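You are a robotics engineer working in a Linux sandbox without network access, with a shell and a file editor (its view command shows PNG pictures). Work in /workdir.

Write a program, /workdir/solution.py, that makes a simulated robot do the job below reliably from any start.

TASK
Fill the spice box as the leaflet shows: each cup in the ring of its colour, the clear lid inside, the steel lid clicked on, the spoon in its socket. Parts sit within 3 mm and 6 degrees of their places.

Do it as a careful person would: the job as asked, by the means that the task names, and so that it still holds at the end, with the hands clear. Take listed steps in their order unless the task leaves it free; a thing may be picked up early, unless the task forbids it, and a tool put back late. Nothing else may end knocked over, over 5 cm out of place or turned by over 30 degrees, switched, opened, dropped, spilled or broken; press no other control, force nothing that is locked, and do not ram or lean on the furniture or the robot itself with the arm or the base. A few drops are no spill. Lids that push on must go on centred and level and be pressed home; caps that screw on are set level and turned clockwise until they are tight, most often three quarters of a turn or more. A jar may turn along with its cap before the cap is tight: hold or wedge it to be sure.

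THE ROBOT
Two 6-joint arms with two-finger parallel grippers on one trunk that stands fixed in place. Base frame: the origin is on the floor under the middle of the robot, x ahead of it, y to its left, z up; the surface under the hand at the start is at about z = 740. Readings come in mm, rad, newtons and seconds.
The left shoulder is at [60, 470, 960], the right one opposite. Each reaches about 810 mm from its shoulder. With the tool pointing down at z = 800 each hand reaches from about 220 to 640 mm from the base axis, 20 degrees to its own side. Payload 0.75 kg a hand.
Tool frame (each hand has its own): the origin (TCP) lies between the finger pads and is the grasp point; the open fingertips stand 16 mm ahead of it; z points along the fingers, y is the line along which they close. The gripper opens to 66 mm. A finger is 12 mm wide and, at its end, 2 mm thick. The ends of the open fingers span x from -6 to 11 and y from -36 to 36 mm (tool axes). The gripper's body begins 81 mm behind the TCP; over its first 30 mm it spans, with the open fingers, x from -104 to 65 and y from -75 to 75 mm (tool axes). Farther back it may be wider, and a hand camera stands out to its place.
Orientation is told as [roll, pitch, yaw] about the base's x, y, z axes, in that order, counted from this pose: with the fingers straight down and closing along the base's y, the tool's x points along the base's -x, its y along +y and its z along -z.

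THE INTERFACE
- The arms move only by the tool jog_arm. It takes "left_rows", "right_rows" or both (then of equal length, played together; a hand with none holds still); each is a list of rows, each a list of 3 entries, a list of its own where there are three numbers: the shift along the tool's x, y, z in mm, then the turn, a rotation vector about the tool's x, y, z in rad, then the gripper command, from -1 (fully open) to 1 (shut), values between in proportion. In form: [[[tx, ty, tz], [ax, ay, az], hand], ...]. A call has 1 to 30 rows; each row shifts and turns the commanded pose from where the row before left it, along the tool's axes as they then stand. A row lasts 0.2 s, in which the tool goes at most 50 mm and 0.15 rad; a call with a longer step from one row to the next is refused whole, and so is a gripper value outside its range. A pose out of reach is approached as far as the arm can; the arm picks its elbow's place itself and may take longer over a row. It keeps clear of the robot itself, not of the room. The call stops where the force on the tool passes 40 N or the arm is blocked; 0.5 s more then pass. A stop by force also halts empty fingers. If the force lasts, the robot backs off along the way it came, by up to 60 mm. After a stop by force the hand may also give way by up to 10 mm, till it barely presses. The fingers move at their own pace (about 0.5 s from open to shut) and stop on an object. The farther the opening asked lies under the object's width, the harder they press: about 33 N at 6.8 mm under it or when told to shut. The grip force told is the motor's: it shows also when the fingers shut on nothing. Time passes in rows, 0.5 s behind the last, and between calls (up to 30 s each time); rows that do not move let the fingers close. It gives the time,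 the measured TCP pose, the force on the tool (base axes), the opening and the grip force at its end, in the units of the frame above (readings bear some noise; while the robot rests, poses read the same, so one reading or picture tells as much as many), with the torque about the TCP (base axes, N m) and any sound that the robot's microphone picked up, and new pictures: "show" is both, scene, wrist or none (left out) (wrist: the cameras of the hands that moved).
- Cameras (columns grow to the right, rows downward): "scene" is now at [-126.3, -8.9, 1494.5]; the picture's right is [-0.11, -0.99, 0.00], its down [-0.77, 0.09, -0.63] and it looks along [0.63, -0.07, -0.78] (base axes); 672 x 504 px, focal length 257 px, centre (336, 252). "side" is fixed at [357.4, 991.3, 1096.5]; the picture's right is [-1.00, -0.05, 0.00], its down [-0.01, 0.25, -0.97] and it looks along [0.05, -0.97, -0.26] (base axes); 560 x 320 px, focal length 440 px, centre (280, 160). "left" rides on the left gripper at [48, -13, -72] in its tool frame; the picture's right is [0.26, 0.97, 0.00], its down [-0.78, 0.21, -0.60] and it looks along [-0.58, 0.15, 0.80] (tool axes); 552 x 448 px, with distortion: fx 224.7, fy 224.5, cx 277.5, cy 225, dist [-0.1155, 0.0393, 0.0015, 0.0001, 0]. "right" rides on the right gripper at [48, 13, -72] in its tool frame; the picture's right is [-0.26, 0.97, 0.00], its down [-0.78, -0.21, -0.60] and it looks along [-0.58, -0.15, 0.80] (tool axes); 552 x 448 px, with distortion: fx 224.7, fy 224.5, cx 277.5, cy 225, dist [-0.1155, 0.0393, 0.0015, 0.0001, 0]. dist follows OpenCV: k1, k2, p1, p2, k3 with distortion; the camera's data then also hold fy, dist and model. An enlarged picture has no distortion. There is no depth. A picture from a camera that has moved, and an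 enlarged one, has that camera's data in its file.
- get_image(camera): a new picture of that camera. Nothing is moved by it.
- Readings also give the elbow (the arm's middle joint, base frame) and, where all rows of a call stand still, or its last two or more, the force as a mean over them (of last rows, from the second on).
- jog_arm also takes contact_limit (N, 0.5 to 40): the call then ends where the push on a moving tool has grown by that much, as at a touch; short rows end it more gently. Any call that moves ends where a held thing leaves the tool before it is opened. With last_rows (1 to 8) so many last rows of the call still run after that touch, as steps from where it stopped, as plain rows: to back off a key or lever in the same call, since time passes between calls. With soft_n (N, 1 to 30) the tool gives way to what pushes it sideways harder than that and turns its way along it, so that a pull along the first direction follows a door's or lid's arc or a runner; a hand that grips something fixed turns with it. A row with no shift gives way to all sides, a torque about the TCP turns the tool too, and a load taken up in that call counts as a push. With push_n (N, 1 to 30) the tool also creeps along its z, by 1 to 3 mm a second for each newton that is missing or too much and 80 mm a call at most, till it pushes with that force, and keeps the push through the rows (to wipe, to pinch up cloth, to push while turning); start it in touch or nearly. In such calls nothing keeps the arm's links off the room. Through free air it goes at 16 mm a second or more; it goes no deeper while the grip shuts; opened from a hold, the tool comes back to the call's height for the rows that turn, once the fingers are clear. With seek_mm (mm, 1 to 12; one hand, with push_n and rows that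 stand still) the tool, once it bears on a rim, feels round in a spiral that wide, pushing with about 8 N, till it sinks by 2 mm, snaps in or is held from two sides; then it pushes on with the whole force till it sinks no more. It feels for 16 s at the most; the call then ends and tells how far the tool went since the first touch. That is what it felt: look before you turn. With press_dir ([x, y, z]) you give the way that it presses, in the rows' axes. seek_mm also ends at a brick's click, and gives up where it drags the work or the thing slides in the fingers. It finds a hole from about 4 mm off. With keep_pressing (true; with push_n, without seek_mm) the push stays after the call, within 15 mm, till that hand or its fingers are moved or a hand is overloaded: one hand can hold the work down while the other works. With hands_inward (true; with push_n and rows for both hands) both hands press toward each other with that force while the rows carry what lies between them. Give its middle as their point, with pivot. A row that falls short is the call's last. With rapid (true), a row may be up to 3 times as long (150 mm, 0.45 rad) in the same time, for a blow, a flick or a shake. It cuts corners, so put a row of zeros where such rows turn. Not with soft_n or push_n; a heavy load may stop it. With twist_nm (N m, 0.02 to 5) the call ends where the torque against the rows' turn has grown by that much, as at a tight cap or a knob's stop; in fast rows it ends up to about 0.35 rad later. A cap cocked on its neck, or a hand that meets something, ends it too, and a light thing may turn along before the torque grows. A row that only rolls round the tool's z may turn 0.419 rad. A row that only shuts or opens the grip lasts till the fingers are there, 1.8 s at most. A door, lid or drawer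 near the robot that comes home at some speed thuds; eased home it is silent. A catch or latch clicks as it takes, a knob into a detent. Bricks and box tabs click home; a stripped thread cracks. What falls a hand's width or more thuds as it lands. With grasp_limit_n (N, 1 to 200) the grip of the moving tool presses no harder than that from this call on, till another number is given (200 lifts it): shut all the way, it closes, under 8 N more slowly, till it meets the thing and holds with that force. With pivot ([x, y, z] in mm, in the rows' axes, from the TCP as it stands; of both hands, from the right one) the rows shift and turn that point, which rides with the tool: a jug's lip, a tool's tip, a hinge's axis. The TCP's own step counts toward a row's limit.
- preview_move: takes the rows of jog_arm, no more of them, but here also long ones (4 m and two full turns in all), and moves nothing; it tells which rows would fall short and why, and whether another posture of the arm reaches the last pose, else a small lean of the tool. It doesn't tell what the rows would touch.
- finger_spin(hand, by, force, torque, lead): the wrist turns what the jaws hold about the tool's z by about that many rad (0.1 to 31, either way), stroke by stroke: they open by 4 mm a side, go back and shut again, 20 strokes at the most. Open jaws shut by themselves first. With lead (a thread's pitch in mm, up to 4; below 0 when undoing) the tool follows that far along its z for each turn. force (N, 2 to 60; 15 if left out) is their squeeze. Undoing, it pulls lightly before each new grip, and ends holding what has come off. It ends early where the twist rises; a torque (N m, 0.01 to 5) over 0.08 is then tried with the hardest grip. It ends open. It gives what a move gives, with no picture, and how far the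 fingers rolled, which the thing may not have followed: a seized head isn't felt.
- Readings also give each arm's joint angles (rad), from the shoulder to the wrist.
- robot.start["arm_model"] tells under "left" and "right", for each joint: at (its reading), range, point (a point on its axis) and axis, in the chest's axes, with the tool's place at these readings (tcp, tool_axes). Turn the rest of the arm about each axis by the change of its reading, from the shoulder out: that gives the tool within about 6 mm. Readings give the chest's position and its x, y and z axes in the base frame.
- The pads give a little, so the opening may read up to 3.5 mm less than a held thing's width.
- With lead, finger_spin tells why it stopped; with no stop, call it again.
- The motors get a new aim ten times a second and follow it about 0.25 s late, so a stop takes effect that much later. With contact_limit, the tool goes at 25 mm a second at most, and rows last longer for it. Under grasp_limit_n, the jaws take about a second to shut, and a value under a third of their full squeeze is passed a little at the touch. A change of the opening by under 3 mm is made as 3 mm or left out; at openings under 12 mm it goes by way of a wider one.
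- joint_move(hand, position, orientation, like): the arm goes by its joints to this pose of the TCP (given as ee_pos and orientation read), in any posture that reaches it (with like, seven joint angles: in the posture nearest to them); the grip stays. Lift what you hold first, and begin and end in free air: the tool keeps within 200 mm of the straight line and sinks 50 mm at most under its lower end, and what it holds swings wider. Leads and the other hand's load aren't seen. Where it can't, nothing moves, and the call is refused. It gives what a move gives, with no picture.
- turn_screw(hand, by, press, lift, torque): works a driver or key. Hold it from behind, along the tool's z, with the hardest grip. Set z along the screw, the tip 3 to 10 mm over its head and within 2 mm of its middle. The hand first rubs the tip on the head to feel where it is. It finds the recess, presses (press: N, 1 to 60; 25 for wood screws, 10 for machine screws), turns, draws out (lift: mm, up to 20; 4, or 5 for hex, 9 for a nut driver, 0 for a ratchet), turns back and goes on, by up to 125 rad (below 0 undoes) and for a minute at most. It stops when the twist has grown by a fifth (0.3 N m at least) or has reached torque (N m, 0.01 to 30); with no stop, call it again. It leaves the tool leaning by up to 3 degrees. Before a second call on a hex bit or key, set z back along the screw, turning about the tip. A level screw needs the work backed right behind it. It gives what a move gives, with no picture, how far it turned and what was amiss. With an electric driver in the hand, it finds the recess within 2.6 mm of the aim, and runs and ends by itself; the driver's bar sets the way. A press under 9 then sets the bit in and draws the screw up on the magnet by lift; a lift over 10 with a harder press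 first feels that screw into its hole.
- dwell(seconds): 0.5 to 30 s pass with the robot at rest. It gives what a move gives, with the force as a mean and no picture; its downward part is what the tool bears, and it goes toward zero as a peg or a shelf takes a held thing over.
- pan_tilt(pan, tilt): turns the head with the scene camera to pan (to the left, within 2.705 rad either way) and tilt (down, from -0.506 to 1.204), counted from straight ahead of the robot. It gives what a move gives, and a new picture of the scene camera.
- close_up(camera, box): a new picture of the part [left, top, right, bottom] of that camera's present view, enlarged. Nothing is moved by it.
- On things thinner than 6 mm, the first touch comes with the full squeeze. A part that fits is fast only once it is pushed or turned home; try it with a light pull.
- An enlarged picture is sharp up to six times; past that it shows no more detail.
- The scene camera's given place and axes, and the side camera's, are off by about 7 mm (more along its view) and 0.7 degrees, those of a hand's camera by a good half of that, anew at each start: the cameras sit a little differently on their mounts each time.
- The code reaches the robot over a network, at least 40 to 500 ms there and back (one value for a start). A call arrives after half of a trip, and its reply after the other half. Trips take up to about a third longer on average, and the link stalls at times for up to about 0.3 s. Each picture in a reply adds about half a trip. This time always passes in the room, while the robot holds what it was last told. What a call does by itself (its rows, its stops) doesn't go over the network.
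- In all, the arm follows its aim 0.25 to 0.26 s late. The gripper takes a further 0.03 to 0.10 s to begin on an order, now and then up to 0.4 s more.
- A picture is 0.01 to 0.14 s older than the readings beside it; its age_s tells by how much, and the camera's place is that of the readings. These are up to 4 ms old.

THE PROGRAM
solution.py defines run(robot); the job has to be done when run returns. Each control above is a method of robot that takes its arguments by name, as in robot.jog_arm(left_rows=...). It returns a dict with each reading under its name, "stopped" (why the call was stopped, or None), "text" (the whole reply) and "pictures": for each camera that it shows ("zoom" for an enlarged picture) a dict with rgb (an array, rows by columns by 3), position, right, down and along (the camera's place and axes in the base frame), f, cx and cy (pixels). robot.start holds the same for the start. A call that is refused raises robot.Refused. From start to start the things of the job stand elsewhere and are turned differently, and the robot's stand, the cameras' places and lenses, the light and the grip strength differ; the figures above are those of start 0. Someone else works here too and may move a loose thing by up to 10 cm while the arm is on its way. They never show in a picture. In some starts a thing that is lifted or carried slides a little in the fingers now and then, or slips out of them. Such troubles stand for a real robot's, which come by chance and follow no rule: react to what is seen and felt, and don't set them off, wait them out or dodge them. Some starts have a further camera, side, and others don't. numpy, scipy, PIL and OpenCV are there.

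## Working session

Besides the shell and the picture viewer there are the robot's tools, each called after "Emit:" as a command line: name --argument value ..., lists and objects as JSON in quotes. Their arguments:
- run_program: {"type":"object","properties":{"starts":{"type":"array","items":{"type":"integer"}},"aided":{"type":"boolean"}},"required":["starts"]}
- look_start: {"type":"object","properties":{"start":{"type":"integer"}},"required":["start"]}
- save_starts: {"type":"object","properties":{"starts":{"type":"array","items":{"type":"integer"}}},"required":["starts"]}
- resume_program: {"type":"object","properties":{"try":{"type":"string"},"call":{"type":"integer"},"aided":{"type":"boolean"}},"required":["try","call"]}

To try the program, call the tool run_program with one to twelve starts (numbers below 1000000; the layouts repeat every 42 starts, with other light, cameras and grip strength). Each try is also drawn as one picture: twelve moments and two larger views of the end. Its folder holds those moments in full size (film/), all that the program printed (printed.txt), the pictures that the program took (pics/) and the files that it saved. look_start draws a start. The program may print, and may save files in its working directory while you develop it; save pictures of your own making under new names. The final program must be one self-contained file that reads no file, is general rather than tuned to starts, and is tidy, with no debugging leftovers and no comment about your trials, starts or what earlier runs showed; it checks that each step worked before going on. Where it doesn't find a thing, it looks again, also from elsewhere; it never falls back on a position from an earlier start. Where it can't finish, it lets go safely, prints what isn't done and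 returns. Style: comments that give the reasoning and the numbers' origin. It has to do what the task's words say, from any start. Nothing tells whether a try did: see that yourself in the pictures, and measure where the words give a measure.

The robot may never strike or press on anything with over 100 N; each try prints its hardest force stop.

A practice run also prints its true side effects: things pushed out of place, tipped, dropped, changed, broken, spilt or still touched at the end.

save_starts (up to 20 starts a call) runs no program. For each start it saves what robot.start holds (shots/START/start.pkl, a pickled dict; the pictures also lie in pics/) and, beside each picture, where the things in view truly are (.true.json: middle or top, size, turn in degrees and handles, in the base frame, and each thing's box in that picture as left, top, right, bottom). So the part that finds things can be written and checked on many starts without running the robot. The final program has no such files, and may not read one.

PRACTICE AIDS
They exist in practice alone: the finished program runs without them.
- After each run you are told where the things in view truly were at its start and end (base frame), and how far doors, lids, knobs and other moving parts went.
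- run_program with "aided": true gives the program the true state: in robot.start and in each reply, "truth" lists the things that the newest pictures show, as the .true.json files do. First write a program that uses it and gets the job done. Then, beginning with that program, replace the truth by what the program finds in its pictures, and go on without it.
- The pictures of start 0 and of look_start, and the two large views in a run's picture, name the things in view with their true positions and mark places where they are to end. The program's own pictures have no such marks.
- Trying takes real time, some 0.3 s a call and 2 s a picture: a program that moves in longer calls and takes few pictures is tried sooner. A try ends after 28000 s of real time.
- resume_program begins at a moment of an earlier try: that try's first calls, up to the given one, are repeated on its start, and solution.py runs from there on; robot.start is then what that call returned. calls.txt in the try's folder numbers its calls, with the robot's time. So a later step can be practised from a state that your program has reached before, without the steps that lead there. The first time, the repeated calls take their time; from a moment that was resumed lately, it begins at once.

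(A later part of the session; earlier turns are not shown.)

```bash
cd /workdir/dev; cat src/50_survey.py
```

```text
# ------------------------------------------------------------------- looking over the table

# How good a find is, the picture and the fit, the pose fitted, and the pose and doubt that the fit began with.
Find = namedtuple("Find", "merit view seen found place spread")


def best_of(scored, n):
    return [T for _, T in sorted(scored, key=lambda pair: -pair[0])[:n]]


def leaning(tilts, apart):
    """Attitudes at some tilts (degrees), with their axes about `apart` degrees from each other."""
    return [rot_z(a) @ rot_y(tilt * DEG) for tilt in tilts
            for a in np.linspace(0, 2 * np.pi, int(360 * np.sin(tilt * DEG) / apart) + 1, endpoint=False)]


class Survey:
    """One camera's view of the table: known things are checked, missing ones searched for all over."""

    def __init__(self, world, wide):
        self.world, self.wide = world, wide
        # Enlarged three times, a picture from the head covers a whole board and a cup is 35 px wide.
        self.views = [wide] if wide.arm else [world.enlarged(wide, (450, y, TABLE + 20), 3) for y in (-308, 0, 308)]
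        for view in self.views:
            bright = view.rgb.sum(2)
            table = np.median(view.rgb[bright > np.percentile(bright, 55)], 0)
            view.colour = np.log((cv2.GaussianBlur(view.rgb, (0, 0), 0.8) + 0.01) / table)

    def view_of(self, p):
        def off_centre(view):
            return abs(view.pixels(apply(inv(self.world.camera(view)), p))[0] - view.size[0] / 2)

        return min(self.views, key=off_centre)

    def confirm(self, thing):
        """Whether a thing is still about where it was; what is covered is taken to be."""
        world, T = self.world, self.world.at(thing)
        view, slack = self.view_of(T[:3, 3]), thing.spread(4, 1, 0.01, 0.05, T)
        if thing in world.cups and tilt_of(T) < 1 and self.tint(view, thing, T) < 0.25:
            return False
        if thing is world.spoon:
            view, slack = world.enlarged(self.wide, apply(T, thing.middle), 6), thing.play() if thing.parent else slack
        return world.observe(view, thing, slack, news_only=True) is not False

    def tint(self, view, thing, T, shifts=None):
        """How well the picture shows a thing's colours (0 to 1), at T or else at T plus each shift."""
        shape, camera = thing.shape, self.world.camera(view)
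        shown = ~shape.hides(shape.spots, apply(inv(T), camera[:3, 3]))
        if shifts is None:
            shifts = np.zeros((1, 1, 3))
            shown &= self.world.in_sight(view, thing, T, shape.spots, camera)
        if shown.sum() < np.clip(len(shown), 1, 4):
            return np.full(len(shifts), 0.4)
        uv = view.pixels(apply(inv(camera), apply(T, shape.spots[shown]) + shifts))
        error = sample(view.colour, uv) - shape.colours[shown]
        # Shade changes the brightness by much more than the hue.
        shade = error.mean(2, keepdims=True)
        return np.exp(-0.5 * ((shade[..., 0] / 0.3) ** 2 + ((error - shade) ** 2).sum(2) / 0.13 ** 2)).mean(1)

    def metal(self, view, thing, T, shifts):
        """How free of hue (0 to 1) the picture is on the side of a cup that faces the camera."""
        camera = self.world.camera(view)
        side = thing.middle + thing.radius * unit(apply(inv(T), camera[:3, 3]) * [1, 1, 0])
        colour = sample(view.colour, view.pixels(apply(inv(camera), apply(T, side) + shifts)))[:, 0]
        return np.exp(-0.5 * (colour.std(1) / 0.2) ** 2)

    def explain_away(self, view):
        """Keep only thin edges, not shading, and blank those of known things lest they pass for another's."""
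        world, camera, free = self.world, self.world.camera(view), np.ones(view.size[::-1], np.float32)
        for thing in world.others():
            C = inv(camera) @ world.at(thing)
            for u, v in view.pixels(apply(C, world.visible(view, thing, C, camera)[0])):
                cv2.circle(free, (round(u), round(v)), 3, 0, -1)
        fine, coarse = (cv2.GaussianBlur(view.field, (0, 0), blur) for blur in (1.3, 3.5))
        view.unexplained = (2.6 * fine - 2.5 * coarse) * cv2.GaussianBlur(free, (0, 0), 1.3)[..., None]

    def scan(self, thing, T, half=48, step=3, colours=None, view=None):
        """The best match of edges and colours within a square round T: its score and pose."""
        view = view or self.view_of(T[:3, 3])
        C = inv(self.world.camera(view)) @ T
        eye = inv(C)[:3, 3]
        points, along = thing.shape.edges(eye, 4)
        keep = np.ones(len(points), bool)
        for shape, place in [(thing.shape, pose())] + self.world.riders(thing):
            keep &= ~shape.hides(apply(inv(place), points), apply(inv(place), eye))
        keep = np.flatnonzero(keep)[::1 + keep.sum() // 130]
        normal = view.linearised(C, points[keep], along[keep])[1]
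        grid = np.arange(-half, half + 0.1, step)
        shifts = np.stack(np.meshgrid(grid, grid, [0]), -1).reshape(-1, 1, 3)
        uv = view.pixels(apply(C, points[keep]) + shifts @ T[:3, :3] @ C[:3, :3].T)
        match = (sample(view.unexplained, uv) * doubled(normal)).sum(2) * view.inside(uv)
        # Edges of each of three directions have to match, or a long straight edge would pass for much.
        group = (np.arctan2(normal[:, 0], normal[:, 1]) * 3 / np.pi).round() % 3
        means = [match[:, group == k].mean(1) for k in range(3) if (group == k).sum() > 4]
        score = np.sqrt(np.maximum(means, 0)).mean(0) ** 2
        if colours:
            score *= 0.15 + colours(view, thing, T, shifts)
        return score.max(), shifted(T, shifts[score.argmax(), 0])

    def sweep(self, thing, turns, z, ys=(-600, 601), count=3, behind=65, **how):
        """The best few matches over the table, for some orientations and a height of the thing's middle."""
        # The search ends at the leaflet, whose drawings would pass for the real parts.
        far = self.world.back_edge() + behind
        tiles = np.arange(far - 48, (self.world.table_edge or far - 480) - 40, -96)
        found = [self.scan(thing, pose((x, y, z) - R @ thing.middle, R), **how) for R in turns
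                 for x in tiles for y in np.arange(*ys, 96)]
        best = []
        for T in best_of(found, len(found)):
            if len(best) < count and all(norm(apply(T - other, thing.middle)) > 25 for other in best):
                best.append(T)
        return best

    def standing(self, thing):
        """Finds of an upright thing. One that can be turned is placed first and turned second."""
        world, z = self.world, TABLE + 6 + thing.height / 2
        if thing in world.boards:
            ys = (-480, -100) if thing is world.boards[0] else (192, 500)
            turns = [rot_z(a * DEG) for a in range(-15, 16, 3)]
            rough = self.sweep(thing, turns, TABLE, ys, 3, step=4, colours=lambda *where: 4 * self.tint(*where) ** 4)
            return self.trials(thing, rough)
        if thing is world.spoon:      # it stands only in its block or in the socket
            holes = [world.at(t) @ T for t, T in ((world.block, pose()), (world.box, SOCKET)) if t.known]
            return [find for T in holes for find in self.close_look(thing, T, 6) if tilt_of(find.found) < 12 * DEG]
        turns = [rot_z(a * DEG) for a in (range(0, 60, 15) if thing is world.holder else [0])]
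        rough = self.sweep(thing, turns, z, colours=None if thing in (world.box, world.holder) else self.tint)
        if thing.turns:
            yaws = np.arange(-42, 46, 6) if thing is world.block else np.arange(0, 360, 3)
            rough = [best_of((self.scan(thing, upright(T[:3, 3], a * DEG), 6, 2, self.tint) for a in yaws), 1)[0]
                     for T in rough]
        return self.trials(thing, rough)

    def fallen(self, thing):
        """Finds of a part that lies or leans. A cup may have rolled anywhere; the others stay near where they fell."""
        world, finds = self.world, []
        if thing in world.cups:
            rough = self.sweep(thing, leaning((30, 60, 90), 25), TABLE + 27, count=12, behind=45, colours=self.metal)
        elif thing is world.spoon:
            ys = world.at(thing)[1, 3] + np.array([-96, 97])
            rough = self.sweep(thing, leaning([90], 4), TABLE + 8, ys, count=6, behind=45)
        else:
            rough = [world.at(thing)] if thing.radius > 80 and thing.name in world.belief.value else []
        for T in rough:
            finds += self.close_look(thing, T, 90 if thing.radius > 80 else 15)
            if any(find.merit > 0.7 for find in finds):
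                break
        return finds

    def close_look(self, thing, T, half):
        """Finds of a part within `half` of T, from many attitudes tried on an enlarged picture."""
        if thing in self.world.cups:
            turns, times, step = leaning(range(0, 91, 15), 14), 6, 1.5
        elif thing is self.world.spoon:      # a lying one has its hollow up or down
            yaws = np.arange(0, 360, 20 if tilt_of(T) < 1 else 180) * DEG
            near = leaning((0, 6), 6) if tilt_of(T) < 1 else leaning(range(0, 21, 4), 4)
            turns, times, step = [T[:3, :3] @ R @ rot_z(a - yaw_of(R)) for R in near for a in yaws], 6, 1.5
        else:      # the box is not high enough to prop a wide part up by more than 40 degrees
            yaws = yaw_of(T) + (np.arange(-30, 31, 10) * DEG if thing.turns else np.zeros(1))
            turns, times, step = [R @ rot_z(a - yaw_of(R)) for R in leaning(range(0, 41, 8), 8) for a in yaws], 3, 3
        middle = np.minimum(apply(T, thing.middle), [np.inf, np.inf, TABLE + 52])
        view = self.world.enlarged(self.wide, middle, times / 3 if self.wide.arm else times)
        self.explain_away(view)
        scores = (self.scan(thing, pose(middle - R @ thing.middle, R), half, step, view=view) for R in turns)
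        return self.trials(thing, best_of(scores, 12), view)

    def trials(self, thing, poses, close=None):
        return [find for T in poses if (find := self.trial(thing, T, close))]

    def trial(self, thing, T, close=None):
        """Fit a thing at about T, moved along the line of sight to where it would rest: a Find or None.

        A thing that leans is fitted in a close view, and has to match better, as it has more ways to.
        """
        world, middle = self.world, apply(T, thing.middle)
        wide = self.view_of(middle)
        view, camera = close or wide, world.camera(close or wide)
        z, doubt, tilt = world.rest(thing, middle)
        if close:
            doubt, tilt = max(doubt, 4), 0.12
        z += thing.middle_height(T)
        ray = middle - camera[:3, 3]
        T = shifted(T, ray * (z - middle[2]) / ray[2])
        if wide.arm and norm(ray) > 470:      # from farther off a cup is under 20 px wide in a hand's picture
            return None
        # Until the head camera is calibrated, the table may seem some 10 mm too near or too far.
        error = np.sqrt(world.belief.cov.diagonal()[world.belief.rows["scene"]])
        along = np.r_[T[:3, :3].T @ ray / ray[2] * (doubt + error[2]), 0, 0, 0]
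        prior = thing.spread(4, 0.5, tilt + error[3], 0.08, T, thing.middle) + np.outer(along, along)
        seen = world.match(view, thing, T, inv(camera) @ T, prior)
        if close and seen and seen.share > thing.sure:      # it may have locked on to the wrong one of two rims
            again = [world.match(view, thing, T, inv(camera) @ T, prior) for _ in range(3)]
            seen = max(filter(None, [seen] + again), key=lambda s: s.share)
        if seen is None or seen.share < thing.sure + (0.17 if close else 0.1):
            return None
        note("  trial", thing.name, seen.share, surprise(between(inv(camera) @ T, seen.pose), prior))
        found = camera @ seen.pose
        if thing in world.cups and any(norm(apply(found - world.at(cup), cup.middle)) < 30
                                       for cup in world.others() if cup in world.cups):
            return None
        # Real things have 0.3 to 0.7 of their edges to themselves, and a tint of 0.6 or more. The spoon has
        # no tint to go by, and in a lying cup the spice is too dark to tell.
        own, tint = self.scan(thing, found, 0)[0], self.tint(wide, thing, found)[0]
        if own < (0.27 if thing is world.spoon else 0.15) or tint < 0.3 and tilt_of(found) < 1:
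            return None
        merit = seen.share if close else seen.share * own * (0.5 + tint)
        yaw = 0.3 if tilt_of(T) < 1 else 0.02      # a lying spoon rests flat
        return Find(merit, view, seen, found, T, thing.spread(30, doubt, 2 * tilt, yaw, T, thing.middle))

    def hunt(self, things):
        """Search for those of the things that are missing, first for all of them upright and then in other poses."""
        world = self.world
        for search_for in (self.standing, self.fallen):
            for thing in things:
                if thing is world.box and world.table_edge is None:
                    world.table_edge = self.table_edge()
                if thing is world.spoon and thing.name not in world.belief.value:
                    if world.block.known:      # it is laid out in its block, and is looked at before it is taken
                        world.settle(thing, pose(), thing.play(0.4), world.block)
                elif not thing.known:
                    self.take_best(thing, search_for)

    def take_best(self, thing, search_for):
        world = self.world
        for view in self.views:
            self.explain_away(view)
        best = max(search_for(thing), key=lambda find: find.merit, default=None)
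        if best is None:
            return
        if search_for == self.standing and thing.base and world.rest(thing, apply(best.place, thing.middle))[2] > 0.1:
            best = max(self.close_look(thing, best.place, 12), key=lambda find: find.merit, default=best)
        world.settle(thing, best.place, best.spread)
        world.take_in(best.view, thing, best.seen)

    def table_edge(self):
        """The x of the table's front edge between the boards, where the bright top gives way to the dark below it."""
        y = np.mean([self.world.at(board)[1, 3] if board.known else 0 for board in self.world.boards])
        view, xs = self.view_of((300, y, TABLE)), np.arange(130.0, 480)
        grid = np.stack(np.meshgrid(xs, y + np.arange(-100, 101, 10), [TABLE]), -1)[:, :, 0]
        uv = view.pixels(apply(inv(self.world.camera(view)), grid))
        lit = np.median(sample(view.colour, uv).mean(2) > -0.45, 0)
        return xs[np.argmax(np.convolve(lit, np.ones(15), "valid") == 15)]
```

```bash
cd /workdir/dev; cat src/60_arm.py src/70_plan.py
```

```text
# -------------------------------------------------------------------------------------- arms

class Arm:
    """One arm, steered by where its hand truly is.

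    A joint comes to rest off its command by its sag, plus or minus its friction according to the way
    it last moved. Both are added to the command beforehand, and learnt anew from each free move.
    """

    def __init__(self, world, side):
        self.world, self.robot, self.name, self.mount = world, world.robot, side, side + " camera"
        self.parent, self.known = None, True      # as for a Thing, since things ride on a hand
        self.held, self.grip = None, -1.0
        self.take(self.robot.start)
        self.aim = self.read
        self.told_mount = inv(self.read) @ View(self.robot.start["pictures"][side]).told
        world.belief.put(self.mount, self.told_mount, [3, 3, 4, 0.4 * DEG, 0.4 * DEG, 0.4 * DEG])
        self.forget_offsets()
        # Sag and friction a joint as measured with an empty hand, and how much they are to be trusted.
        self.lag = 1e-3 * np.array([[0, -18, -7, 0, -3, 0], [4.5, 13, 9, 2, 2, 6]]).T
        self.lag_cov = 1e-6 * np.array([np.diag([a * a, b * b])
                                        for a, b in zip((3, 10, 7, 3, 5, 3), (2, 4, 4, 2, 2, 3))])

    def forget_offsets(self):
        self.world.belief.put(self.name, np.zeros(6), np.full(6, 1.6 * DEG))
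        self.calibrated, self.misses = False, 0

    def take(self, reply):
        self.reply, self.read = reply, read_pose(reply, self.name)
        self.q, self.opening = joints(self.name, self.read), reply[self.name + "_width"]
        self.world.heard += "".join(line for line in reply["text"].splitlines() if line.startswith("heard"))

    @property
    def here(self):
        return self.world.at(self)

    def reading_for(self, T):
        """The joint readings at which the hand truly is at T."""
        return joints(self.name, T) - self.world.belief.value[self.name]

    def bearing(self, force, point):
        """How far past their place the joints have to be sent for a point on the hand to exert a force.

        A command that just lies deeper would also push sideways, the joints being unequally soft.
        """
        ends = [apply(forward(self.name, self.q + 1e-4 * d), point) for d in np.eye(6)]
        return (ends - apply(forward(self.name, self.q), point)) / 1e-4 @ force / 1000 / STIFFNESS

    def jump(self, T):
        """Go by the joints to a pose as it is read; for free air only."""
        turned = Rotation.from_matrix(T[:3, :3] @ DOWN).as_euler("xyz")
        self.take(self.robot.joint_move(hand=self.name, position=T[:3, 3].tolist(), orientation=turned.tolist()))
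        self.aim = T

    def send(self, poses):
        """Command a run of poses. Returns why the robot stopped on the way, or None."""
        rows = []
        for T in poses:
            d = between(self.aim, T)
            # A row may take 50 mm and 0.15 rad.
            n = int(max(norm(d[:3]) / 48, norm(d[3:]) / 0.145)) + 1
            for step in [nudged(self.aim, d * (k + 1) / n) for k in range(n)]:
                row, self.aim = between(self.aim, step), step
                rows.append([row[:3].tolist(), row[3:].tolist(), self.grip])
        for k in range(0, len(rows), 30):
            self.take(self.robot.jog_arm(**{self.name + "_rows": rows[k:k + 30]}))
            if self.reply["stopped"]:
                self.aim = self.read      # after a stop the robot goes on from where the hand is
                return self.reply["stopped"]
        return None

    def ask_opening(self, width):
        """The fingers go to this width along with the next move."""
        self.grip = float(np.clip(1 - width / 33, -1, 1))

    def set_opening(self, width):
        self.ask_opening(width)
        self.send([self.aim])

    def path(self, start, goal, step):
        """Poses on the straight way. The hand turns about the vertical, so what it holds stays level."""
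        D = goal[:3, :3] @ start[:3, :3].T
        q0, q1 = joints(self.name, start), joints(self.name, goal)
        # Of the two ways round, take the one on which the last joint does not run into its stop.
        twist = q1[0] - q0[0] - (q1[5] - q0[5])
        twist += wrap(yaw_of(D) - twist)
        rest = turn_of(start[:3, :3].T @ rot_z(-twist) @ goal[:3, :3])
        shift = goal[:3, 3] - start[:3, 3]
        n = int(max(norm(shift) / step, (abs(twist) + norm(rest)) / 0.11)) + 1
        poses = []
        for s in np.arange(1, n + 1) / n:
            T = pose(start[:3, 3] + s * shift, rot_z(s * twist) @ start[:3, :3] @ turn(s * rest))
            w = wrist_of(self.name, T)
            over = norm(w[:2]) - np.sqrt(max(STRETCH ** 2 - w[2] ** 2, 0))
            poses.append(shifted(T, -max(over, 0) * unit(w * [1, 1, 0])))
        return poses

    def go(self, *goals, step=28, extra=None):
        """Move through some poses, `step` a row. Returns why the robot stopped on the way, or None.

        A move that ends in touch is given `extra`, joint angles to add for the force that it is to exert.
        """
        start = last = self.here
        poses, q, sense, travel = [], self.q, np.zeros(6), 0.0
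        for goal in goals:
            for T in self.path(last, goal, step):
                change = self.reading_for(T) + (0 if extra is None else extra) - q
                q, travel = q + change, travel + norm(change)
                sense = np.clip(sense + change / 0.0006, -1, 1)
                poses.append(forward(self.name, q + self.lag[:, 0] + sense * self.lag[:, 1]))
            last = goal
        stopped = self.send(poses + poses[-1:])
        length = norm(between(start, last) / [300, 300, 300, 2, 2, 2])
        self.world.belief.loosen(self.name, np.full(6, DRIFT * np.sqrt(length)))
        if extra is None and not stopped:
            self.learn(joints(self.name, self.aim) - self.q, sense, travel)
        return stopped

    def learn(self, lag, sense, travel):
        for j, wander in enumerate((1, 4, 4, 1.5, 2, 1.5)):
            self.lag_cov[j] += np.diag([1, 0.3]) * (wander * 1e-3) ** 2 * (2 * travel + 0.02)
            if abs(sense[j]) > 0.99:      # a joint that stood still tells nothing
                H = np.array([1, sense[j]])
                gain = self.lag_cov[j] @ H / (H @ self.lag_cov[j] @ H + 0.0008 ** 2)
                self.lag[j] += gain * (lag[j] - H @ self.lag[j])
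                self.lag_cov[j] -= np.outer(gain, H @ self.lag_cov[j])

    def move(self, *goals, **how):
        """A move on which a stop means trouble."""
        stopped = self.go(*goals, **how)
        if stopped:
            raise Trouble(stopped.split(";")[0])

    def miss(self, goal, point=(0, 0, 0)):
        """How far a point that rides with the hand is from where it would be with the hand at `goal`."""
        return apply(self.here, point) - apply(goal, point)

    def arrive(self, goal, across=1.2, height=1.5, point=(0, 0, 0), tries=5, step=15):
        """Move, and correct until one or more points are within the tolerances; the joints stick and slip.

        Returns how far to the side they are left.
        """
        while True:
            miss = np.atleast_2d(self.miss(goal, point))
            aside, turned = norm(miss[:, :2], axis=1).max(), norm(between(self.here, goal)[3:])
            if aside < across and np.abs(miss[:, 2]).max() < height and turned < 0.025 or not tries:
                return aside
            self.move(goal, step=step)
            tries -= 1



# ---------------------------------------------------------------------------------- planning

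# The fingers toe in, so they bear near their tips; this is the middle of that patch in the tool's axes.
PINCH = np.array([2.5, 0.0, 11.0])
YAWS = np.arange(0, 360, 15) * DEG
# Leaning the hand is what lets it reach past 590 mm; beyond some 45 degrees its body meets the table.
LEANS = np.array([0, 10, 18, 25, 31, 37, 44, -10, -20, -30, -37, -44]) * DEG


def pinching(point, yaw, lean, deeper=0.0):
    R = tool_axes(yaw, lean)
    return pose(point - R @ (PINCH - deeper * UP), R)


def above(T, height):
    """Back from a grasp: upward, but square to the line along which the fingers close."""
    return shifted(T, height * unit(UP - T[2, 1] * T[:3, 1]))


def hand_points(opening):
    """Points on the fingers, and on the rest of the hand: knuckles, rail, camera and bracket."""
    tips = [p for hand in (-1, 1) for z in (16, 10, 4, -4, -12, -22, -32) for p in finger_section(opening, z, hand)]
    out = opening / 2 + 28
    body = (brick((-25, 3, 31), (-out, -opening / 2, opening / 2, out), (-42,))
            + brick((-25, 0, 25), np.linspace(-75, 75, 9), (-81,))
            + brick((45, 62), np.linspace(-32, 32, 5), (-62,)) + brick((72,), np.linspace(-32, 32, 5), (-80,))
            + brick((-106, -80, -55), np.linspace(-30, 30, 4), (-98,)))
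    return np.array(tips), np.array(body)


# How a kind of thing is taken: poses of the hand in its axes, what the shut fingers read, how wide they
# open for it, how far above the grasp the hand has to be for the fingertips to clear it, how much
# room it needs below it on the way in case it slides in the fingers, and how far it can turn in them.
Handling = namedtuple("Handling", "grasps width opening clear droop twist", defaults=[0.0])
# Which hand takes a thing how, with the fingers how wide, and the poses at which it may leave it.
Plan = namedtuple("Plan", "price arm grasp opening goals")


def round_grasps(height):
    return [pinching(height * UP, yaw, lean) for yaw in YAWS for lean in LEANS]


# A cup is held 11 mm under its rim, so that the fingertips stay above the holder's plate. One that
# has fallen over has its -x side up, and can also be taken from there.
CUP_HOLD = Handling(round_grasps(32) + [pinching(26 * UP, flip, lean * DEG * np.cos(flip), 4)
                                        for flip in (0, np.pi) for lean in range(52, 125, 8)], 40.5, 56, 26, 14)
# The holder is held by the web between its middle ring and an outer one, the tips well under the plate.
# Being held off its middle, it can droop by 20 degrees, which is 38 mm at its far edge.
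HOLDER_HOLD = Handling([pinching(centre / 2 + 10.5 * UP, np.arctan2(centre[1], centre[0]) + flip, lean)
                        for centre in list(RINGS.values())[1:] for flip in (-np.pi / 2, np.pi / 2) for lean in LEANS],
                       12.6, 30, 22, 45, 0.04)
CLEAR_LID_HOLD = Handling(round_grasps(12.5), 18.9, 40, 22, 24)
STEEL_LID_HOLD = Handling(round_grasps(41), 24.9, 46, 22, 24)
# The spoon is held across the faces of its bowl, which fixes the way that the bowl looks. A lying one
# is held by its handle, with the lowest corner of the fingertips on what it lies on.
SPOON_HOLD = Handling([pinching(70 * UP, flip, lean) for flip in (-np.pi / 2, np.pi / 2) for lean in LEANS],
                      4.5, 26, 26, 14, 0.008)
HANDLE_GRASPS = [pinching(height * UP, flip, side * lean * DEG, (lean - 110) / 14) for height in (48, 36)
                 for flip in (0, np.pi) for side in (-1, 1) for lean in (50, 56, 62, 68, 76, 90)]
# Among the cups there is room for the fingers to open by 3.5 mm a side.
LOOSE = 7.0
SHOVE_OPENING = 50.0


class Planner:
    """Chooses hand, grasp and way by reach, joint limits and clearance."""

    def __init__(self, world):
        self.world = world
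        self.hold = {cup: CUP_HOLD for cup in world.cups}
        self.hold.update({world.holder: HOLDER_HOLD, world.clear_lid: CLEAR_LID_HOLD,
                          world.steel_lid: STEEL_LID_HOLD, world.spoon: SPOON_HOLD})

    def solids(self, things, poses=None):
        """Upright tubes (x, y, radius, top, bore) that cover some things; only the box has a bore."""
        rows = [np.zeros(5)]
        for thing, T in zip(things, poses or map(self.world.at, things)):
            lean = np.sin(tilt_of(T))
            for x, y, r, height in thing.solids:
                middle = apply(T, (x, y, height / 2))
                top = middle[2] + abs(T[2, 2]) * height / 2 + r * lean
                rows.append([middle[0], middle[1], r + lean * min(height / 2, 9), top, BOX_IN if r == BOX_OUT else -r])
        return np.array(rows)

    def clearance(self, points, solids):
        x, y, r, top, bore = solids.T
        away = np.hypot(points[:, :1] - x, points[:, 1:2] - y)
        beside, over = np.maximum(away - r, bore - away), points[:, 2:] - top
        return np.where((beside > 0) & (over > 0), np.hypot(beside, over), np.maximum(beside, over)).min()

    def reach_cost(self, arm, T):
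        """The price of working at T and 45 mm above it; infinite if the arm cannot."""
        stretch = max(norm(wrist_of(arm.name, shifted(T, z * UP))) for z in (0, 45))
        if stretch > STRETCH - 2:
            return np.inf
        q = arm.reading_for(T)
        # Limits from the arm model, less a margin; the wrist must not be straight either.
        if q[1] > 1.18 or q[2] > 2.85 or abs(q[3]) > 1.4 or not 0.4 < q[4] < 2.1 or abs(q[5]) > 2.85:
            return np.inf
        return (max(stretch - 520, 0) / 30) ** 2 + (q[5] / 2) ** 2 + (np.arccos(-T[2, 2]) / (18 * DEG)) ** 2

    def judge(self, arm, thing, opening, skip=()):
        """A function that prices the hand's pose T with the thing at a given place."""
        tips, body = hand_points(opening)
        solids, prices = self.solids(self.world.others(thing, *skip)), {}
        leaflet = self.world.back_edge() + 55

        def price(T, place):
            key = np.round(T * 20).astype(int).tobytes()
            if key not in prices:
                prices[key] = self.reach_cost(arm, T)
                if prices[key] < np.inf:
                    fine, coarse = apply(T, tips), apply(T, body)
                    # The fingertips may touch what the thing rests on.
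                    floor = apply(place, thing.middle)[2] - thing.middle_height(place)
                    beside = np.r_[solids[:1], solids[solids[:, 3] > floor + 6]]
                    room = min(self.clearance(fine, beside), fine[:, 2].min() - floor + 4,
                               self.clearance(coarse, np.r_[solids, self.solids([thing], [place])]) - 5,
                               coarse[:, 2].min() - TABLE - 18,
                               leaflet - max(fine[:, 0].max(), coarse[:, 0].max()))
                    prices[key] += 25 / room if room > 1 else np.inf
            return prices[key]

        return price

    def placing(self, arm, thing, grasps, goals):
        """For each grasp, the price and the pose of the goal that suits it best."""
        price = self.judge(arm, thing, self.hold[thing].width + LOOSE)
        # A cup that is let go on the edge of its foot has to rock upright by itself, which costs extra.
        extra = [4.0 * (0.2 < tilt_of(goal) < 1) for goal in goals]
        return [min(((price(goal @ G, goal) + more, goal) for goal, more in zip(goals, extra)), key=lambda o: o[0])
                for G in grasps]

    def carry(self, thing, start, goals, arm=None):
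        """The best Plan for bringing a thing from `start` to one of the goals, or None.

        With an arm given, that hand is over the thing already and should not swing round for a small gain.
        """
        hold = self.hold[thing]
        grasps = HANDLE_GRASPS if thing is self.world.spoon and tilt_of(start) > 0.5 else hold.grasps
        for opening in (hold.opening, hold.width + LOOSE):
            plans = []
            for hand in [arm] if arm else self.world.arms.values():
                price = self.judge(hand, thing, opening)
                taking = [(cost, G) for G in grasps if (cost := price(start @ G, start)) < np.inf]
                for (cost, G), (more, _) in zip(taking, self.placing(hand, thing, [G for _, G in taking], goals)):
                    swing = 1.5 * norm(between(hand.here, start @ G)[3:]) if arm else 0
                    if more < np.inf:
                        plans.append(Plan(cost + more + swing, hand, G, opening, goals))
            if plans:
                return min(plans, key=lambda plan: plan.price)
        return None

    def free_spots(self, thing, keep_clear=()):
        """Level places for a thing, 40 mm apart; first those that have room round them and are near it."""
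        world, r = self.world, thing.radius
        solids = self.solids(world.others(thing))
        solids[:, 3:] = [9999, -999]
        right, left = (world.at(board)[1, 3] for board in world.boards)
        spots = []
        for x in np.arange(world.table_edge + r + 30, world.back_edge() - r, 15):
            for y in np.arange(right - BOARD_HALF[1], left + BOARD_HALF[1], 15):
                p = np.array([x, y, TABLE])
                depth = world.inside_boards(p)
                room = min([self.clearance(p[None], solids)] + [norm(p[:2] - c[:2]) - far for c, far in keep_clear]) - r
                if room > 12 and (depth > max(thing.base, min(r, 40)) + 8 or depth < -r - 12):
                    p[2] += BOARD_TOP * (depth > 0)
                    spots.append((400 / min(room, 60) + norm(p - world.at(thing)[:3, 3]) / 60, p))
        apart = []
        for _, p in sorted(spots, key=lambda spot: spot[0]):
            if all(norm(p - other) > 40 for other in apart):
                apart.append(p)
        return apart

    def standing(self, thing, p):
        """The poses in which a thing may be let go so as to stand at p, in groups that come to the same."""
        if thing.turns:
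            return [[upright(p, yaw)] for yaw in YAWS[::2]]
        poses = [upright(p, yaw) for yaw in YAWS]
        if thing in self.world.cups and tilt_of(self.world.at(thing)) > 30 * DEG:
            # A cup tips over only past 40 degrees, so from 20 it rocks upright. That spares the hand some lean.
            edge = np.array([CUP_FOOT, 0, 0])
            poses += [T @ pose(edge, rot_y(20 * DEG)) @ pose(-edge) for T in poses]
        return [poses]

    def lying(self, thing, p):
        """The same for lying; a cup has its -x side up, the spoon whichever side it has up now."""
        over = thing is self.world.spoon and self.world.at(thing)[2, 0] > 0
        turns = [rot_z(yaw) @ rot_y(np.pi / 2) @ rot_z(np.pi * over) for yaw in YAWS[::2]]
        return [[pose(p + thing.middle_height(R) * UP - R @ thing.middle, R)] for R in turns]

    def by_way_of(self, thing, goals, keep_clear=()):
        """A Plan to set a thing down at a free spot from which it can go on to its goals, or None.

        What has fallen and cannot be stood up from where it is gets laid down in a better direction first.
        """
        start, spots = self.world.at(thing), self.free_spots(thing, keep_clear)[:30]
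        for ways in [self.standing] * (thing is not self.world.spoon) + [self.lying] * bool(tilt_of(start) > 0.5):
            best = None
            for rank, p in enumerate(spots):
                if best and rank > best.price / 3:
                    break
                onward = self.standing(thing, p)[0] if ways == self.lying and thing in self.world.cups else goals
                for there in ways(thing, p):
                    first = self.carry(thing, start, there)
                    second = first and self.carry(thing, there[0], onward)
                    if second and (best is None or first.price + second.price + rank < best.price):
                        best = first._replace(price=first.price + second.price + rank)
            if best:
                return best
        return None

    def way(self, arm, goal):
        """Poses up, across and down to a goal, no higher than it takes to clear all that stands there."""
        start, points = arm.here, np.vstack(hand_points(arm.opening))
        if norm((goal - start)[:2, 3]) < 15 and norm(between(start, goal)[3:]) < 0.15:
            return [goal]
        if arm.held:
            outline = [around(z * UP, arm.held.radius, 16) for z in (0, arm.held.solids[0][3])]
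            points = np.vstack([points, apply(self.world.belief.value[arm.held.name], np.vstack(outline))])
        solids = self.solids(self.world.others(arm.held))
        room = self.hold[arm.held].droop if arm.held else 14
        for z in max(start[2, 3], goal[2, 3]) + np.arange(0, 200, 10):
            a, b = (shifted(T, (z - T[2, 3]) * UP) for T in (start, goal))
            swept = np.vstack([apply(T, points) for T in arm.path(a, b, 15)])
            # A cup or the box may have been moved into the way unseen, so stay above those everywhere.
            if swept[:, 2].min() > TABLE + BOX_TOP + room - 3 and self.clearance(swept, solids) > room - 3:
                break
        return [a, b, goal]

    # Sliding the box.

    def beyond_reach(self, p):
        """How much too far out a place is for the box.

        Within these distances of the shoulders a lean of 25 degrees takes the right hand to the farthest
        ring and the left hand to the middle.
        """
        return max(norm((p - SHOULDER["right"])[:2]) - 605, norm((p - SHOULDER["left"])[:2]) - 640, 0)

    def workplace(self):
        """The nearest place for the box that both arms reach, on the bare table between the boards."""
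        world, here = self.world, self.world.at(self.world.box)
        outline = np.r_[around((0, 0, 0), BOX_OUT + 8, 24), around(SOCKET_Y * here[:3, 1], 18, 8)]
        places = [np.array([x, y, TABLE]) for x in world.table_edge + BOX_OUT + np.arange(10, 250, 5)
                  for y in np.arange(-100, 150, 4)]
        places = [p for p in places if world.inside_boards(p + outline).max() < 0]
        return min(places, key=lambda p: 10 * self.beyond_reach(p) + norm(p - here[:3, 3]), default=here[:3, 3])

    def shove(self, target, only=None):
        """How to slide the box to a target: the arm, and the poses at which its fingers begin and end.

        Two open fingers side by side keep the round box between them. They draw it by the inside of its
        wall, as deep as what is in it allows, or push it by the outside.
        """
        world, box, here = self.world, self.world.box, self.world.at(self.world.box)
        shift = (target - here[:3, 3]) * [1, 1, 0]
        way, tips = unit(shift), hand_points(SHOVE_OPENING)[0]
        load = [thing for thing in world.others() if box in world.chain(thing)]
        solids, options = self.solids(load), []
        for arm in [only] if only else world.arms.values():
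            price = self.judge(arm, box, SHOVE_OPENING, skip=load)
            for back, depth in ((0, 30), (0, 20), (0, 12), (0, 3), (150, 25)):
                for flip in (0, np.pi):
                    for lean in LEANS:
                        T = pinching(here[:3, 3] - back * way + (BOX_TOP - depth) * UP,
                                     np.arctan2(way[1], way[0]) + flip, lean)
                        free = next(s for s in range(300) if self.clearance(apply(T, tips) + s * way, solids) < 0 or s > 250)
                        first, last = shifted(T, (free - 14) * way), shifted(T, free * way + shift)
                        if 20 < free < 150:
                            cost = price(first, here) + self.reach_cost(arm, last) + 60 / depth + 2 * (not arm.calibrated)
                            options.append((cost, arm, first, last))
        cost, *best = min(options, key=lambda o: o[0], default=[np.inf])
        if cost == np.inf:
            raise Trouble("no hand can get at the box to slide it")
        return best
```

```bash
cd /workdir/runs; for s in 0 5; do echo == $s; cat 021_start$s/printed.txt | cut -c1-200 | head -30; grep -v "^ *[0-9.]* *observe\|trial" 021_start$s/log.txt | cut -c1-170 | head -60; done
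```

```text
== 0
[95] Trouble: let go for practice.
[209] Trouble: stopped in row 7 (right hand): the held thing left the tool.
[485] Trouble: the spoon is nowhere to be seen.
[555] Trouble: seen from near by, the spoon cannot be taken as planned.
[561] Trouble: no hand can bring the spoon nearer to its place.
[561] Trouble: no hand can bring the spoon nearer to its place.
[561] Trouble: no hand can bring the spoon nearer to its place.
[561] Trouble: no hand can bring the spoon nearer to its place.
[561] Trouble: no hand can bring the spoon nearer to its place.
[561] Not in place: spoon.
[561] END hold365y3 salt273 fenn392 must203 chil243 turm408 rock147 cumi200 clea238 stee350 spoo176y-167t90
[0] case {'only': ['spoon'], 'drop': {'spoon': 0.6}, 'p': [374.8, -182.5, 983.9]}
[4]   find chilli loose 0.84 0.84 [ 585.3 -159.   764.9] 0.59
[4]   find chilli loose 0.83 0.83 [ 585.7 -159.1  764.4] 0.58
[4]   find chilli loose 0.64 0.64 [ 584.5 -158.9  768.6] 90.54
[4]   find chilli loose 0.83 0.83 [ 585.1 -159.   765. ] 0.60
[4]   find chilli loose 0.83 0.83 [ 584.2 -158.8  765.9] 0.64
[4]   find chilli loose 0.63 0.63 [ 584.5 -158.9  768.7] 90.54
[4]   find chilli loose 0.83 0.83 [ 585.  -159.   765.1] 0.64
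[4]   find chilli loose 0.64 0.64 [ 584.4 -158.9  768.8] 90.49
[4]   find chilli loose 0.83 0.83 [ 585.5 -159.1  764.6] 0.55
[4]   find chilli loose 0.83 0.83 [ 585.1 -159.   765. ] 0.57
[4] survey right board:[ 415 -285  741]y1 left board:? box:[507  18 740]y0 holder:[ 550 -345  749]y2 steel lid:[526 364 740] clear lid:[395 223 740] spoon block:[ 329 -16
[4] > calibrate right call 7
[40] v6 r holder  True 0.66  296 [-22.7  17.2  -3.2   2.5   1.1  -1.4] T[ 533 -332  759]e[ 10 -13   0]y-1@3
[40] v6 r right board  True 0.70  82 [-1.  -1.9 -3.6  0.3 -1.4  1.4] T[ 453 -270  755]e[-48 -20   1]y-2@3
[40] v6 r box unseen
[40] v6 r steel lid unseen
[40] v6 r clear lid unseen
[44] v7 r box  True 0.57  243 [ 5.3  2.1 -1.2 -0.5  0.  -0.8] T[490  18 768]e[  9 -16   0]y-1@0
[44] v7 r holder  True 0.78  136 [-1.   2.6  0.5 -0.1  0.4 -0.1] T[ 533 -332  759]e[  2 -16   0]y-2@3
[44] v7 r right board  True 0.68  62 [-0.   0.9  1.1  0.1 -0.3  0.4] T[ 453 -270  755]e[-53 -17   1]y-2@3
[44] v7 r steel lid  True 0.68  40 [ 2.9 -0.7  2.2  0.2 -0.2 -0.3] T[505 378 774]e[ 15 -17  -9]
[44] v7 r clear lid unseen
[50] v8 r holder  True 0.77  380 [ 0.2  0.2  0.1  0.1  0.3 -0.1] T[ 533 -332  759]e[  0 -17   0]y-2@3
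[50] v8 r right board  False 0.53  107 [ 2.  -0.4 -1.4  0.1 -0.2  0.1] T[ 453 -270  755]e[-53 -18   1]y-2@3
[50] v8 r box unseen
[50] v8 r steel lid unseen
[50] v8 r clear lid unseen
[54] hunt right left board standing False
[54] hunt right left board fallen False
[58] hunt right left board standing False
[58] hunt right left board fallen False
[64] hunt right left board standing False
[64] hunt right left board fallen False
[71]   find left board  0.60 0.91 [436.5 300.3 735.8] 1.18
[71] hunt left left board standing True
[76] plan spoon 4.95 right 10.00
[76] > pick spoon call 25
[82] v13 r spoon block  True 0.54/0.54  69 [ 3.2  1.3  1.5  0.2 -0.3 -1.8] 
[82] hollow 0.70 0.74
[82] v14 r spoon  True 0.73/0.69  65 [-1.   0.9  0.3 -1.8  0.6  0.3] T[ 312 -151  791]e[  3 -14  -1]y-3@3
[84] hollow 0.82 0.51
[84] v15 r spoon  True 0.82/0.83  95 [-0.1  0.9  0.7 -0.5  0.1  0.3] T[ 312 -151  791]e[  3 -12  -1]y-3@3
[90] v17 r spoon HELD True 0.93  58 [ 0.3  1.8 -3.2 -0.6 -0.1 -0. ] T[ 311 -151  821]e[  3 -11  -2]y-3@2
[90] > insert right call 36
[95] DROPPED spoon [ 441.3 -113.8  894.1]
[95] Trouble: let go for practice.
[95] > recover call 39
[102] hunt None spoon standing False
[102]   find spoon loose 0.90 0.90 [383.2 -83.4 753.9] 89.29
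[102]   find spoon loose 0.88 0.88 [383.8 -83.5 753. ] 89.21
[102]   find spoon loose 0.86 0.86 [375.7 -82.9 761.6] 84.62
[102]   find spoon loose 0.83 0.83 [386.3 -84.1 749.6] 85.80
[102]   find spoon loose 0.83 0.83 [384.9 -84.1 751.6] 87.08
[102]   find spoon loose 0.82 0.82 [386.7 -84.3 749. ] 85.02
[102]   find spoon loose 0.83 0.83 [390.4 -84.4 744. ] 87.46
[102]   find spoon loose 0.83 0.83 [387.  -84.3 748.6] 85.69
[102]   find spoon loose 0.89 0.89 [383.6 -83.4 753.3] 89.74
[102]   find spoon loose 0.80 0.80 [387.  -84.3 748.7] 85.40
[102] hunt None spoon fallen True
== 5
[83] Trouble: let go for practice.
[117] Trouble: the spoon has its hollow on the other side.
[141] Trouble: the fingers shut to 0 mm on the spoon.
[160] Trouble: the spoon has its hollow on the other side.
[179] Trouble: the spoon has its hollow on the other side.
[185] Trouble: no hand can bring the spoon nearer to its place.
[185] Trouble: no hand can bring the spoon nearer to its place.
[185] Trouble: no hand can bring the spoon nearer to its place.
[185] Trouble: no hand can bring the spoon nearer to its place.
[185] Not in place: spoon.
[185] END hold392y-102t5 salt267 fenn445 must160 chil252 turm396 rock129 cumi287 clea234 stee325 spoo174y-12t90
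[0] case {'only': ['spoon'], 'drop': {'spoon': 0.3}, 'p': [326.6, -132.8, 993.4]}
[5]   find turmeric loose 0.82 0.82 [ 291.  -325.8  770.9] 0.26
[5]   find turmeric loose 0.60 0.60 [ 295.8 -329.8  765.8] 80.41
[5]   find turmeric loose 0.81 0.81 [ 291.1 -325.8  770.7] 0.26
[5]   find turmeric loose 0.82 0.82 [ 291.  -325.7  770.9] 0.23
[5]   find turmeric loose 0.82 0.82 [ 291.  -325.7  770.9] 0.26
[5]   find turmeric loose 0.61 0.61 [ 295.9 -329.9  765.7] 80.61
[5] survey right board:[ 448 -219  740]y0 left board:[431 346 740]y-1 box:[471  83 740]y1 holder:[ 570 -294  749]y-101t5 steel lid:[503 405 749] clear lid:[352 282 749] s
[5] plan spoon 7.43 right 18.00
[5] > pick spoon call 7
[5] > calibrate right call 7
[51] v6 r holder  True 0.83  222 [ -1.7  10.9 -11.3   1.1   2.    1. ] T[ 575 -291  756]e[ 2 -2  3]y0@259t5/5
[51] v6 r right board  True 0.99  105 [-0.8  0.   2.1  0.3  0.3  0.2] T[ 450 -215  755]e[ 4 -3  0]y0@0
[51] v6 r box  True 0.73  20 [-0.8 -0.1 -0.3 -0.1 -0.1  0.1] T[473  74 768]e[ 3 -4  0]y-0@1
[51] v6 r steel lid unseen
[51] v6 r clear lid unseen
[55] v7 r box  True 0.64  280 [ 4.   0.5  2.5  0.3 -0.4 -0. ] T[473  74 768]e[5 1 0]y0@1
[55] v7 r holder  True 0.86  82 [ 2.1 -1.  -0.6 -0.1  0.2  0. ] T[ 575 -291  756]e[6 3 1]y0@259t5/5
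[55] v7 r right board  True 0.98  71 [ 0.6 -1.1 -0.7  0.   0.  -0. ] T[ 450 -215  755]e[5 2 0]y0@0
[55] v7 r steel lid  True 0.72  24 [ 0.1 -0.  -0.6  0.  -0.  -0. ] T[505 408 774]e[1 3 0]
[55] v7 r clear lid unseen
[61] v8 r holder  True 0.85  447 [-1.   0.2  0.1  0.1  0.1  0. ] T[ 575 -291  756]e[5 2 1]y-0@259t5/5
[61] v8 r right board  True 0.98  90 [-0.4 -0.1  0.   0.1 -0.   0.1] T[ 450 -215  755]e[4 2 0]y0@0
[61] v8 r box  True 0.68  30 [-0.2  0.3  1.4 -0.2  0.3 -0.1] T[473  74 768]e[3 1 0]y-0@1
[61] v8 r steel lid unseen
[61] v8 r clear lid unseen
[68] v9 r spoon block  True 0.53/0.78 MOVED 54 [-0.3  6.4 -8.2 -0.3  0.2  0.5] 
[68] hollow 0.78 0.69
[68] v10 r spoon  True 0.80/0.82  68 [-0.4 -0.1  0.  -0.8 -0.3  1.1] T[314 -90 791]e[ 4  4 -1]y1@0
[71] hollow 0.91 0.79
[71] v11 r spoon  True 0.90/0.92  98 [ 0.4 -0.2  0.8  0.2 -0.7 -0.9] T[314 -90 791]e[ 4  4 -1]y1@0
[77] v13 r spoon HELD True 0.94  99 [-1.5 -0.1  2.  -0.3  1.   0.1] T[315 -90 821]e[3 3 0]y1@0
[77] > insert right call 26
[83] DROPPED spoon [387.5 -59.8 894.5]
[83] Trouble: let go for practice.
[83] > recover call 29
[90] v15 s spoon block  True 0.64/0.72 MOVED 70 [ 0.6 -2.8 -2.8 -1.1  0.9 -5.1] 
[90]   find spoon loose 0.81 0.81 [301.7 -78.1 798.1] 12.20
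[90]   find spoon loose 0.80 0.80 [297.7 -77.4 814.3] 9.20
[90]   find spoon loose 0.68 0.68 [309.2 -75.5 788.8] 14.49
[90] hunt None spoon standing True
[90] survey right board:[ 453 -214  740]y0T[ 450 -215  755]e[3 1 0]y0@0 left board:[434 351 740]y-1T[433 349 744]e[1 2 0]y-0@-1 box:[475  88 740]y1T[473  74 768]e[2 1 0]y
[90] plan spoon 9.70 right 18.00
[90] > pick spoon call 36
[114] hollow 0.89 0.92
[114] v19 r spoon  True 0.84/0.78  78 [  6.8  -2.   14.5  -4.4 -14.6  -1. ] T[313 -82 774]e[-13   4  40]y-90@-11t21/90
[117] hollow 0.78 0.89
[117] Trouble: the spoon has its hollow on the other side.
[117] > recover call 40
[122] survey spoon:[315 -82 775]y79t21T[313 -82 774]e[-13   4  40]y90@-11t21/90
[122] plan spoon 7.01 right 30.00
[122] > pick spoon call 45
[133] hollow 0.92 0.95
[133] v25 r spoon  True 0.85/0.89  75 [-7.9  3.4 -0.7  1.7 15.4 -0.6] T[313 -82 774]e[-8  5 42]y89@-11t6/90
[135] hollow 0.93 0.92
[135] v26 r spoon  True 0.91/0.74  100 [-2.  -0.7 -1.8 -2.2  2.7  0.8] T[313 -82 774]e[-8  4 40]y90@-11t5/90
[141] Trouble: the fingers shut to 0 mm on the spoon.
[141] > recover call 53
[148] survey steel lid:[510 407 749]T[505 408 774]e[ 5 -1  0] spoon:[307 -81 772]y79t5T[313 -82 774]e[-8  4 40]y90@-11t5/90
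[148] plan spoon 8.24 right 20.00
```

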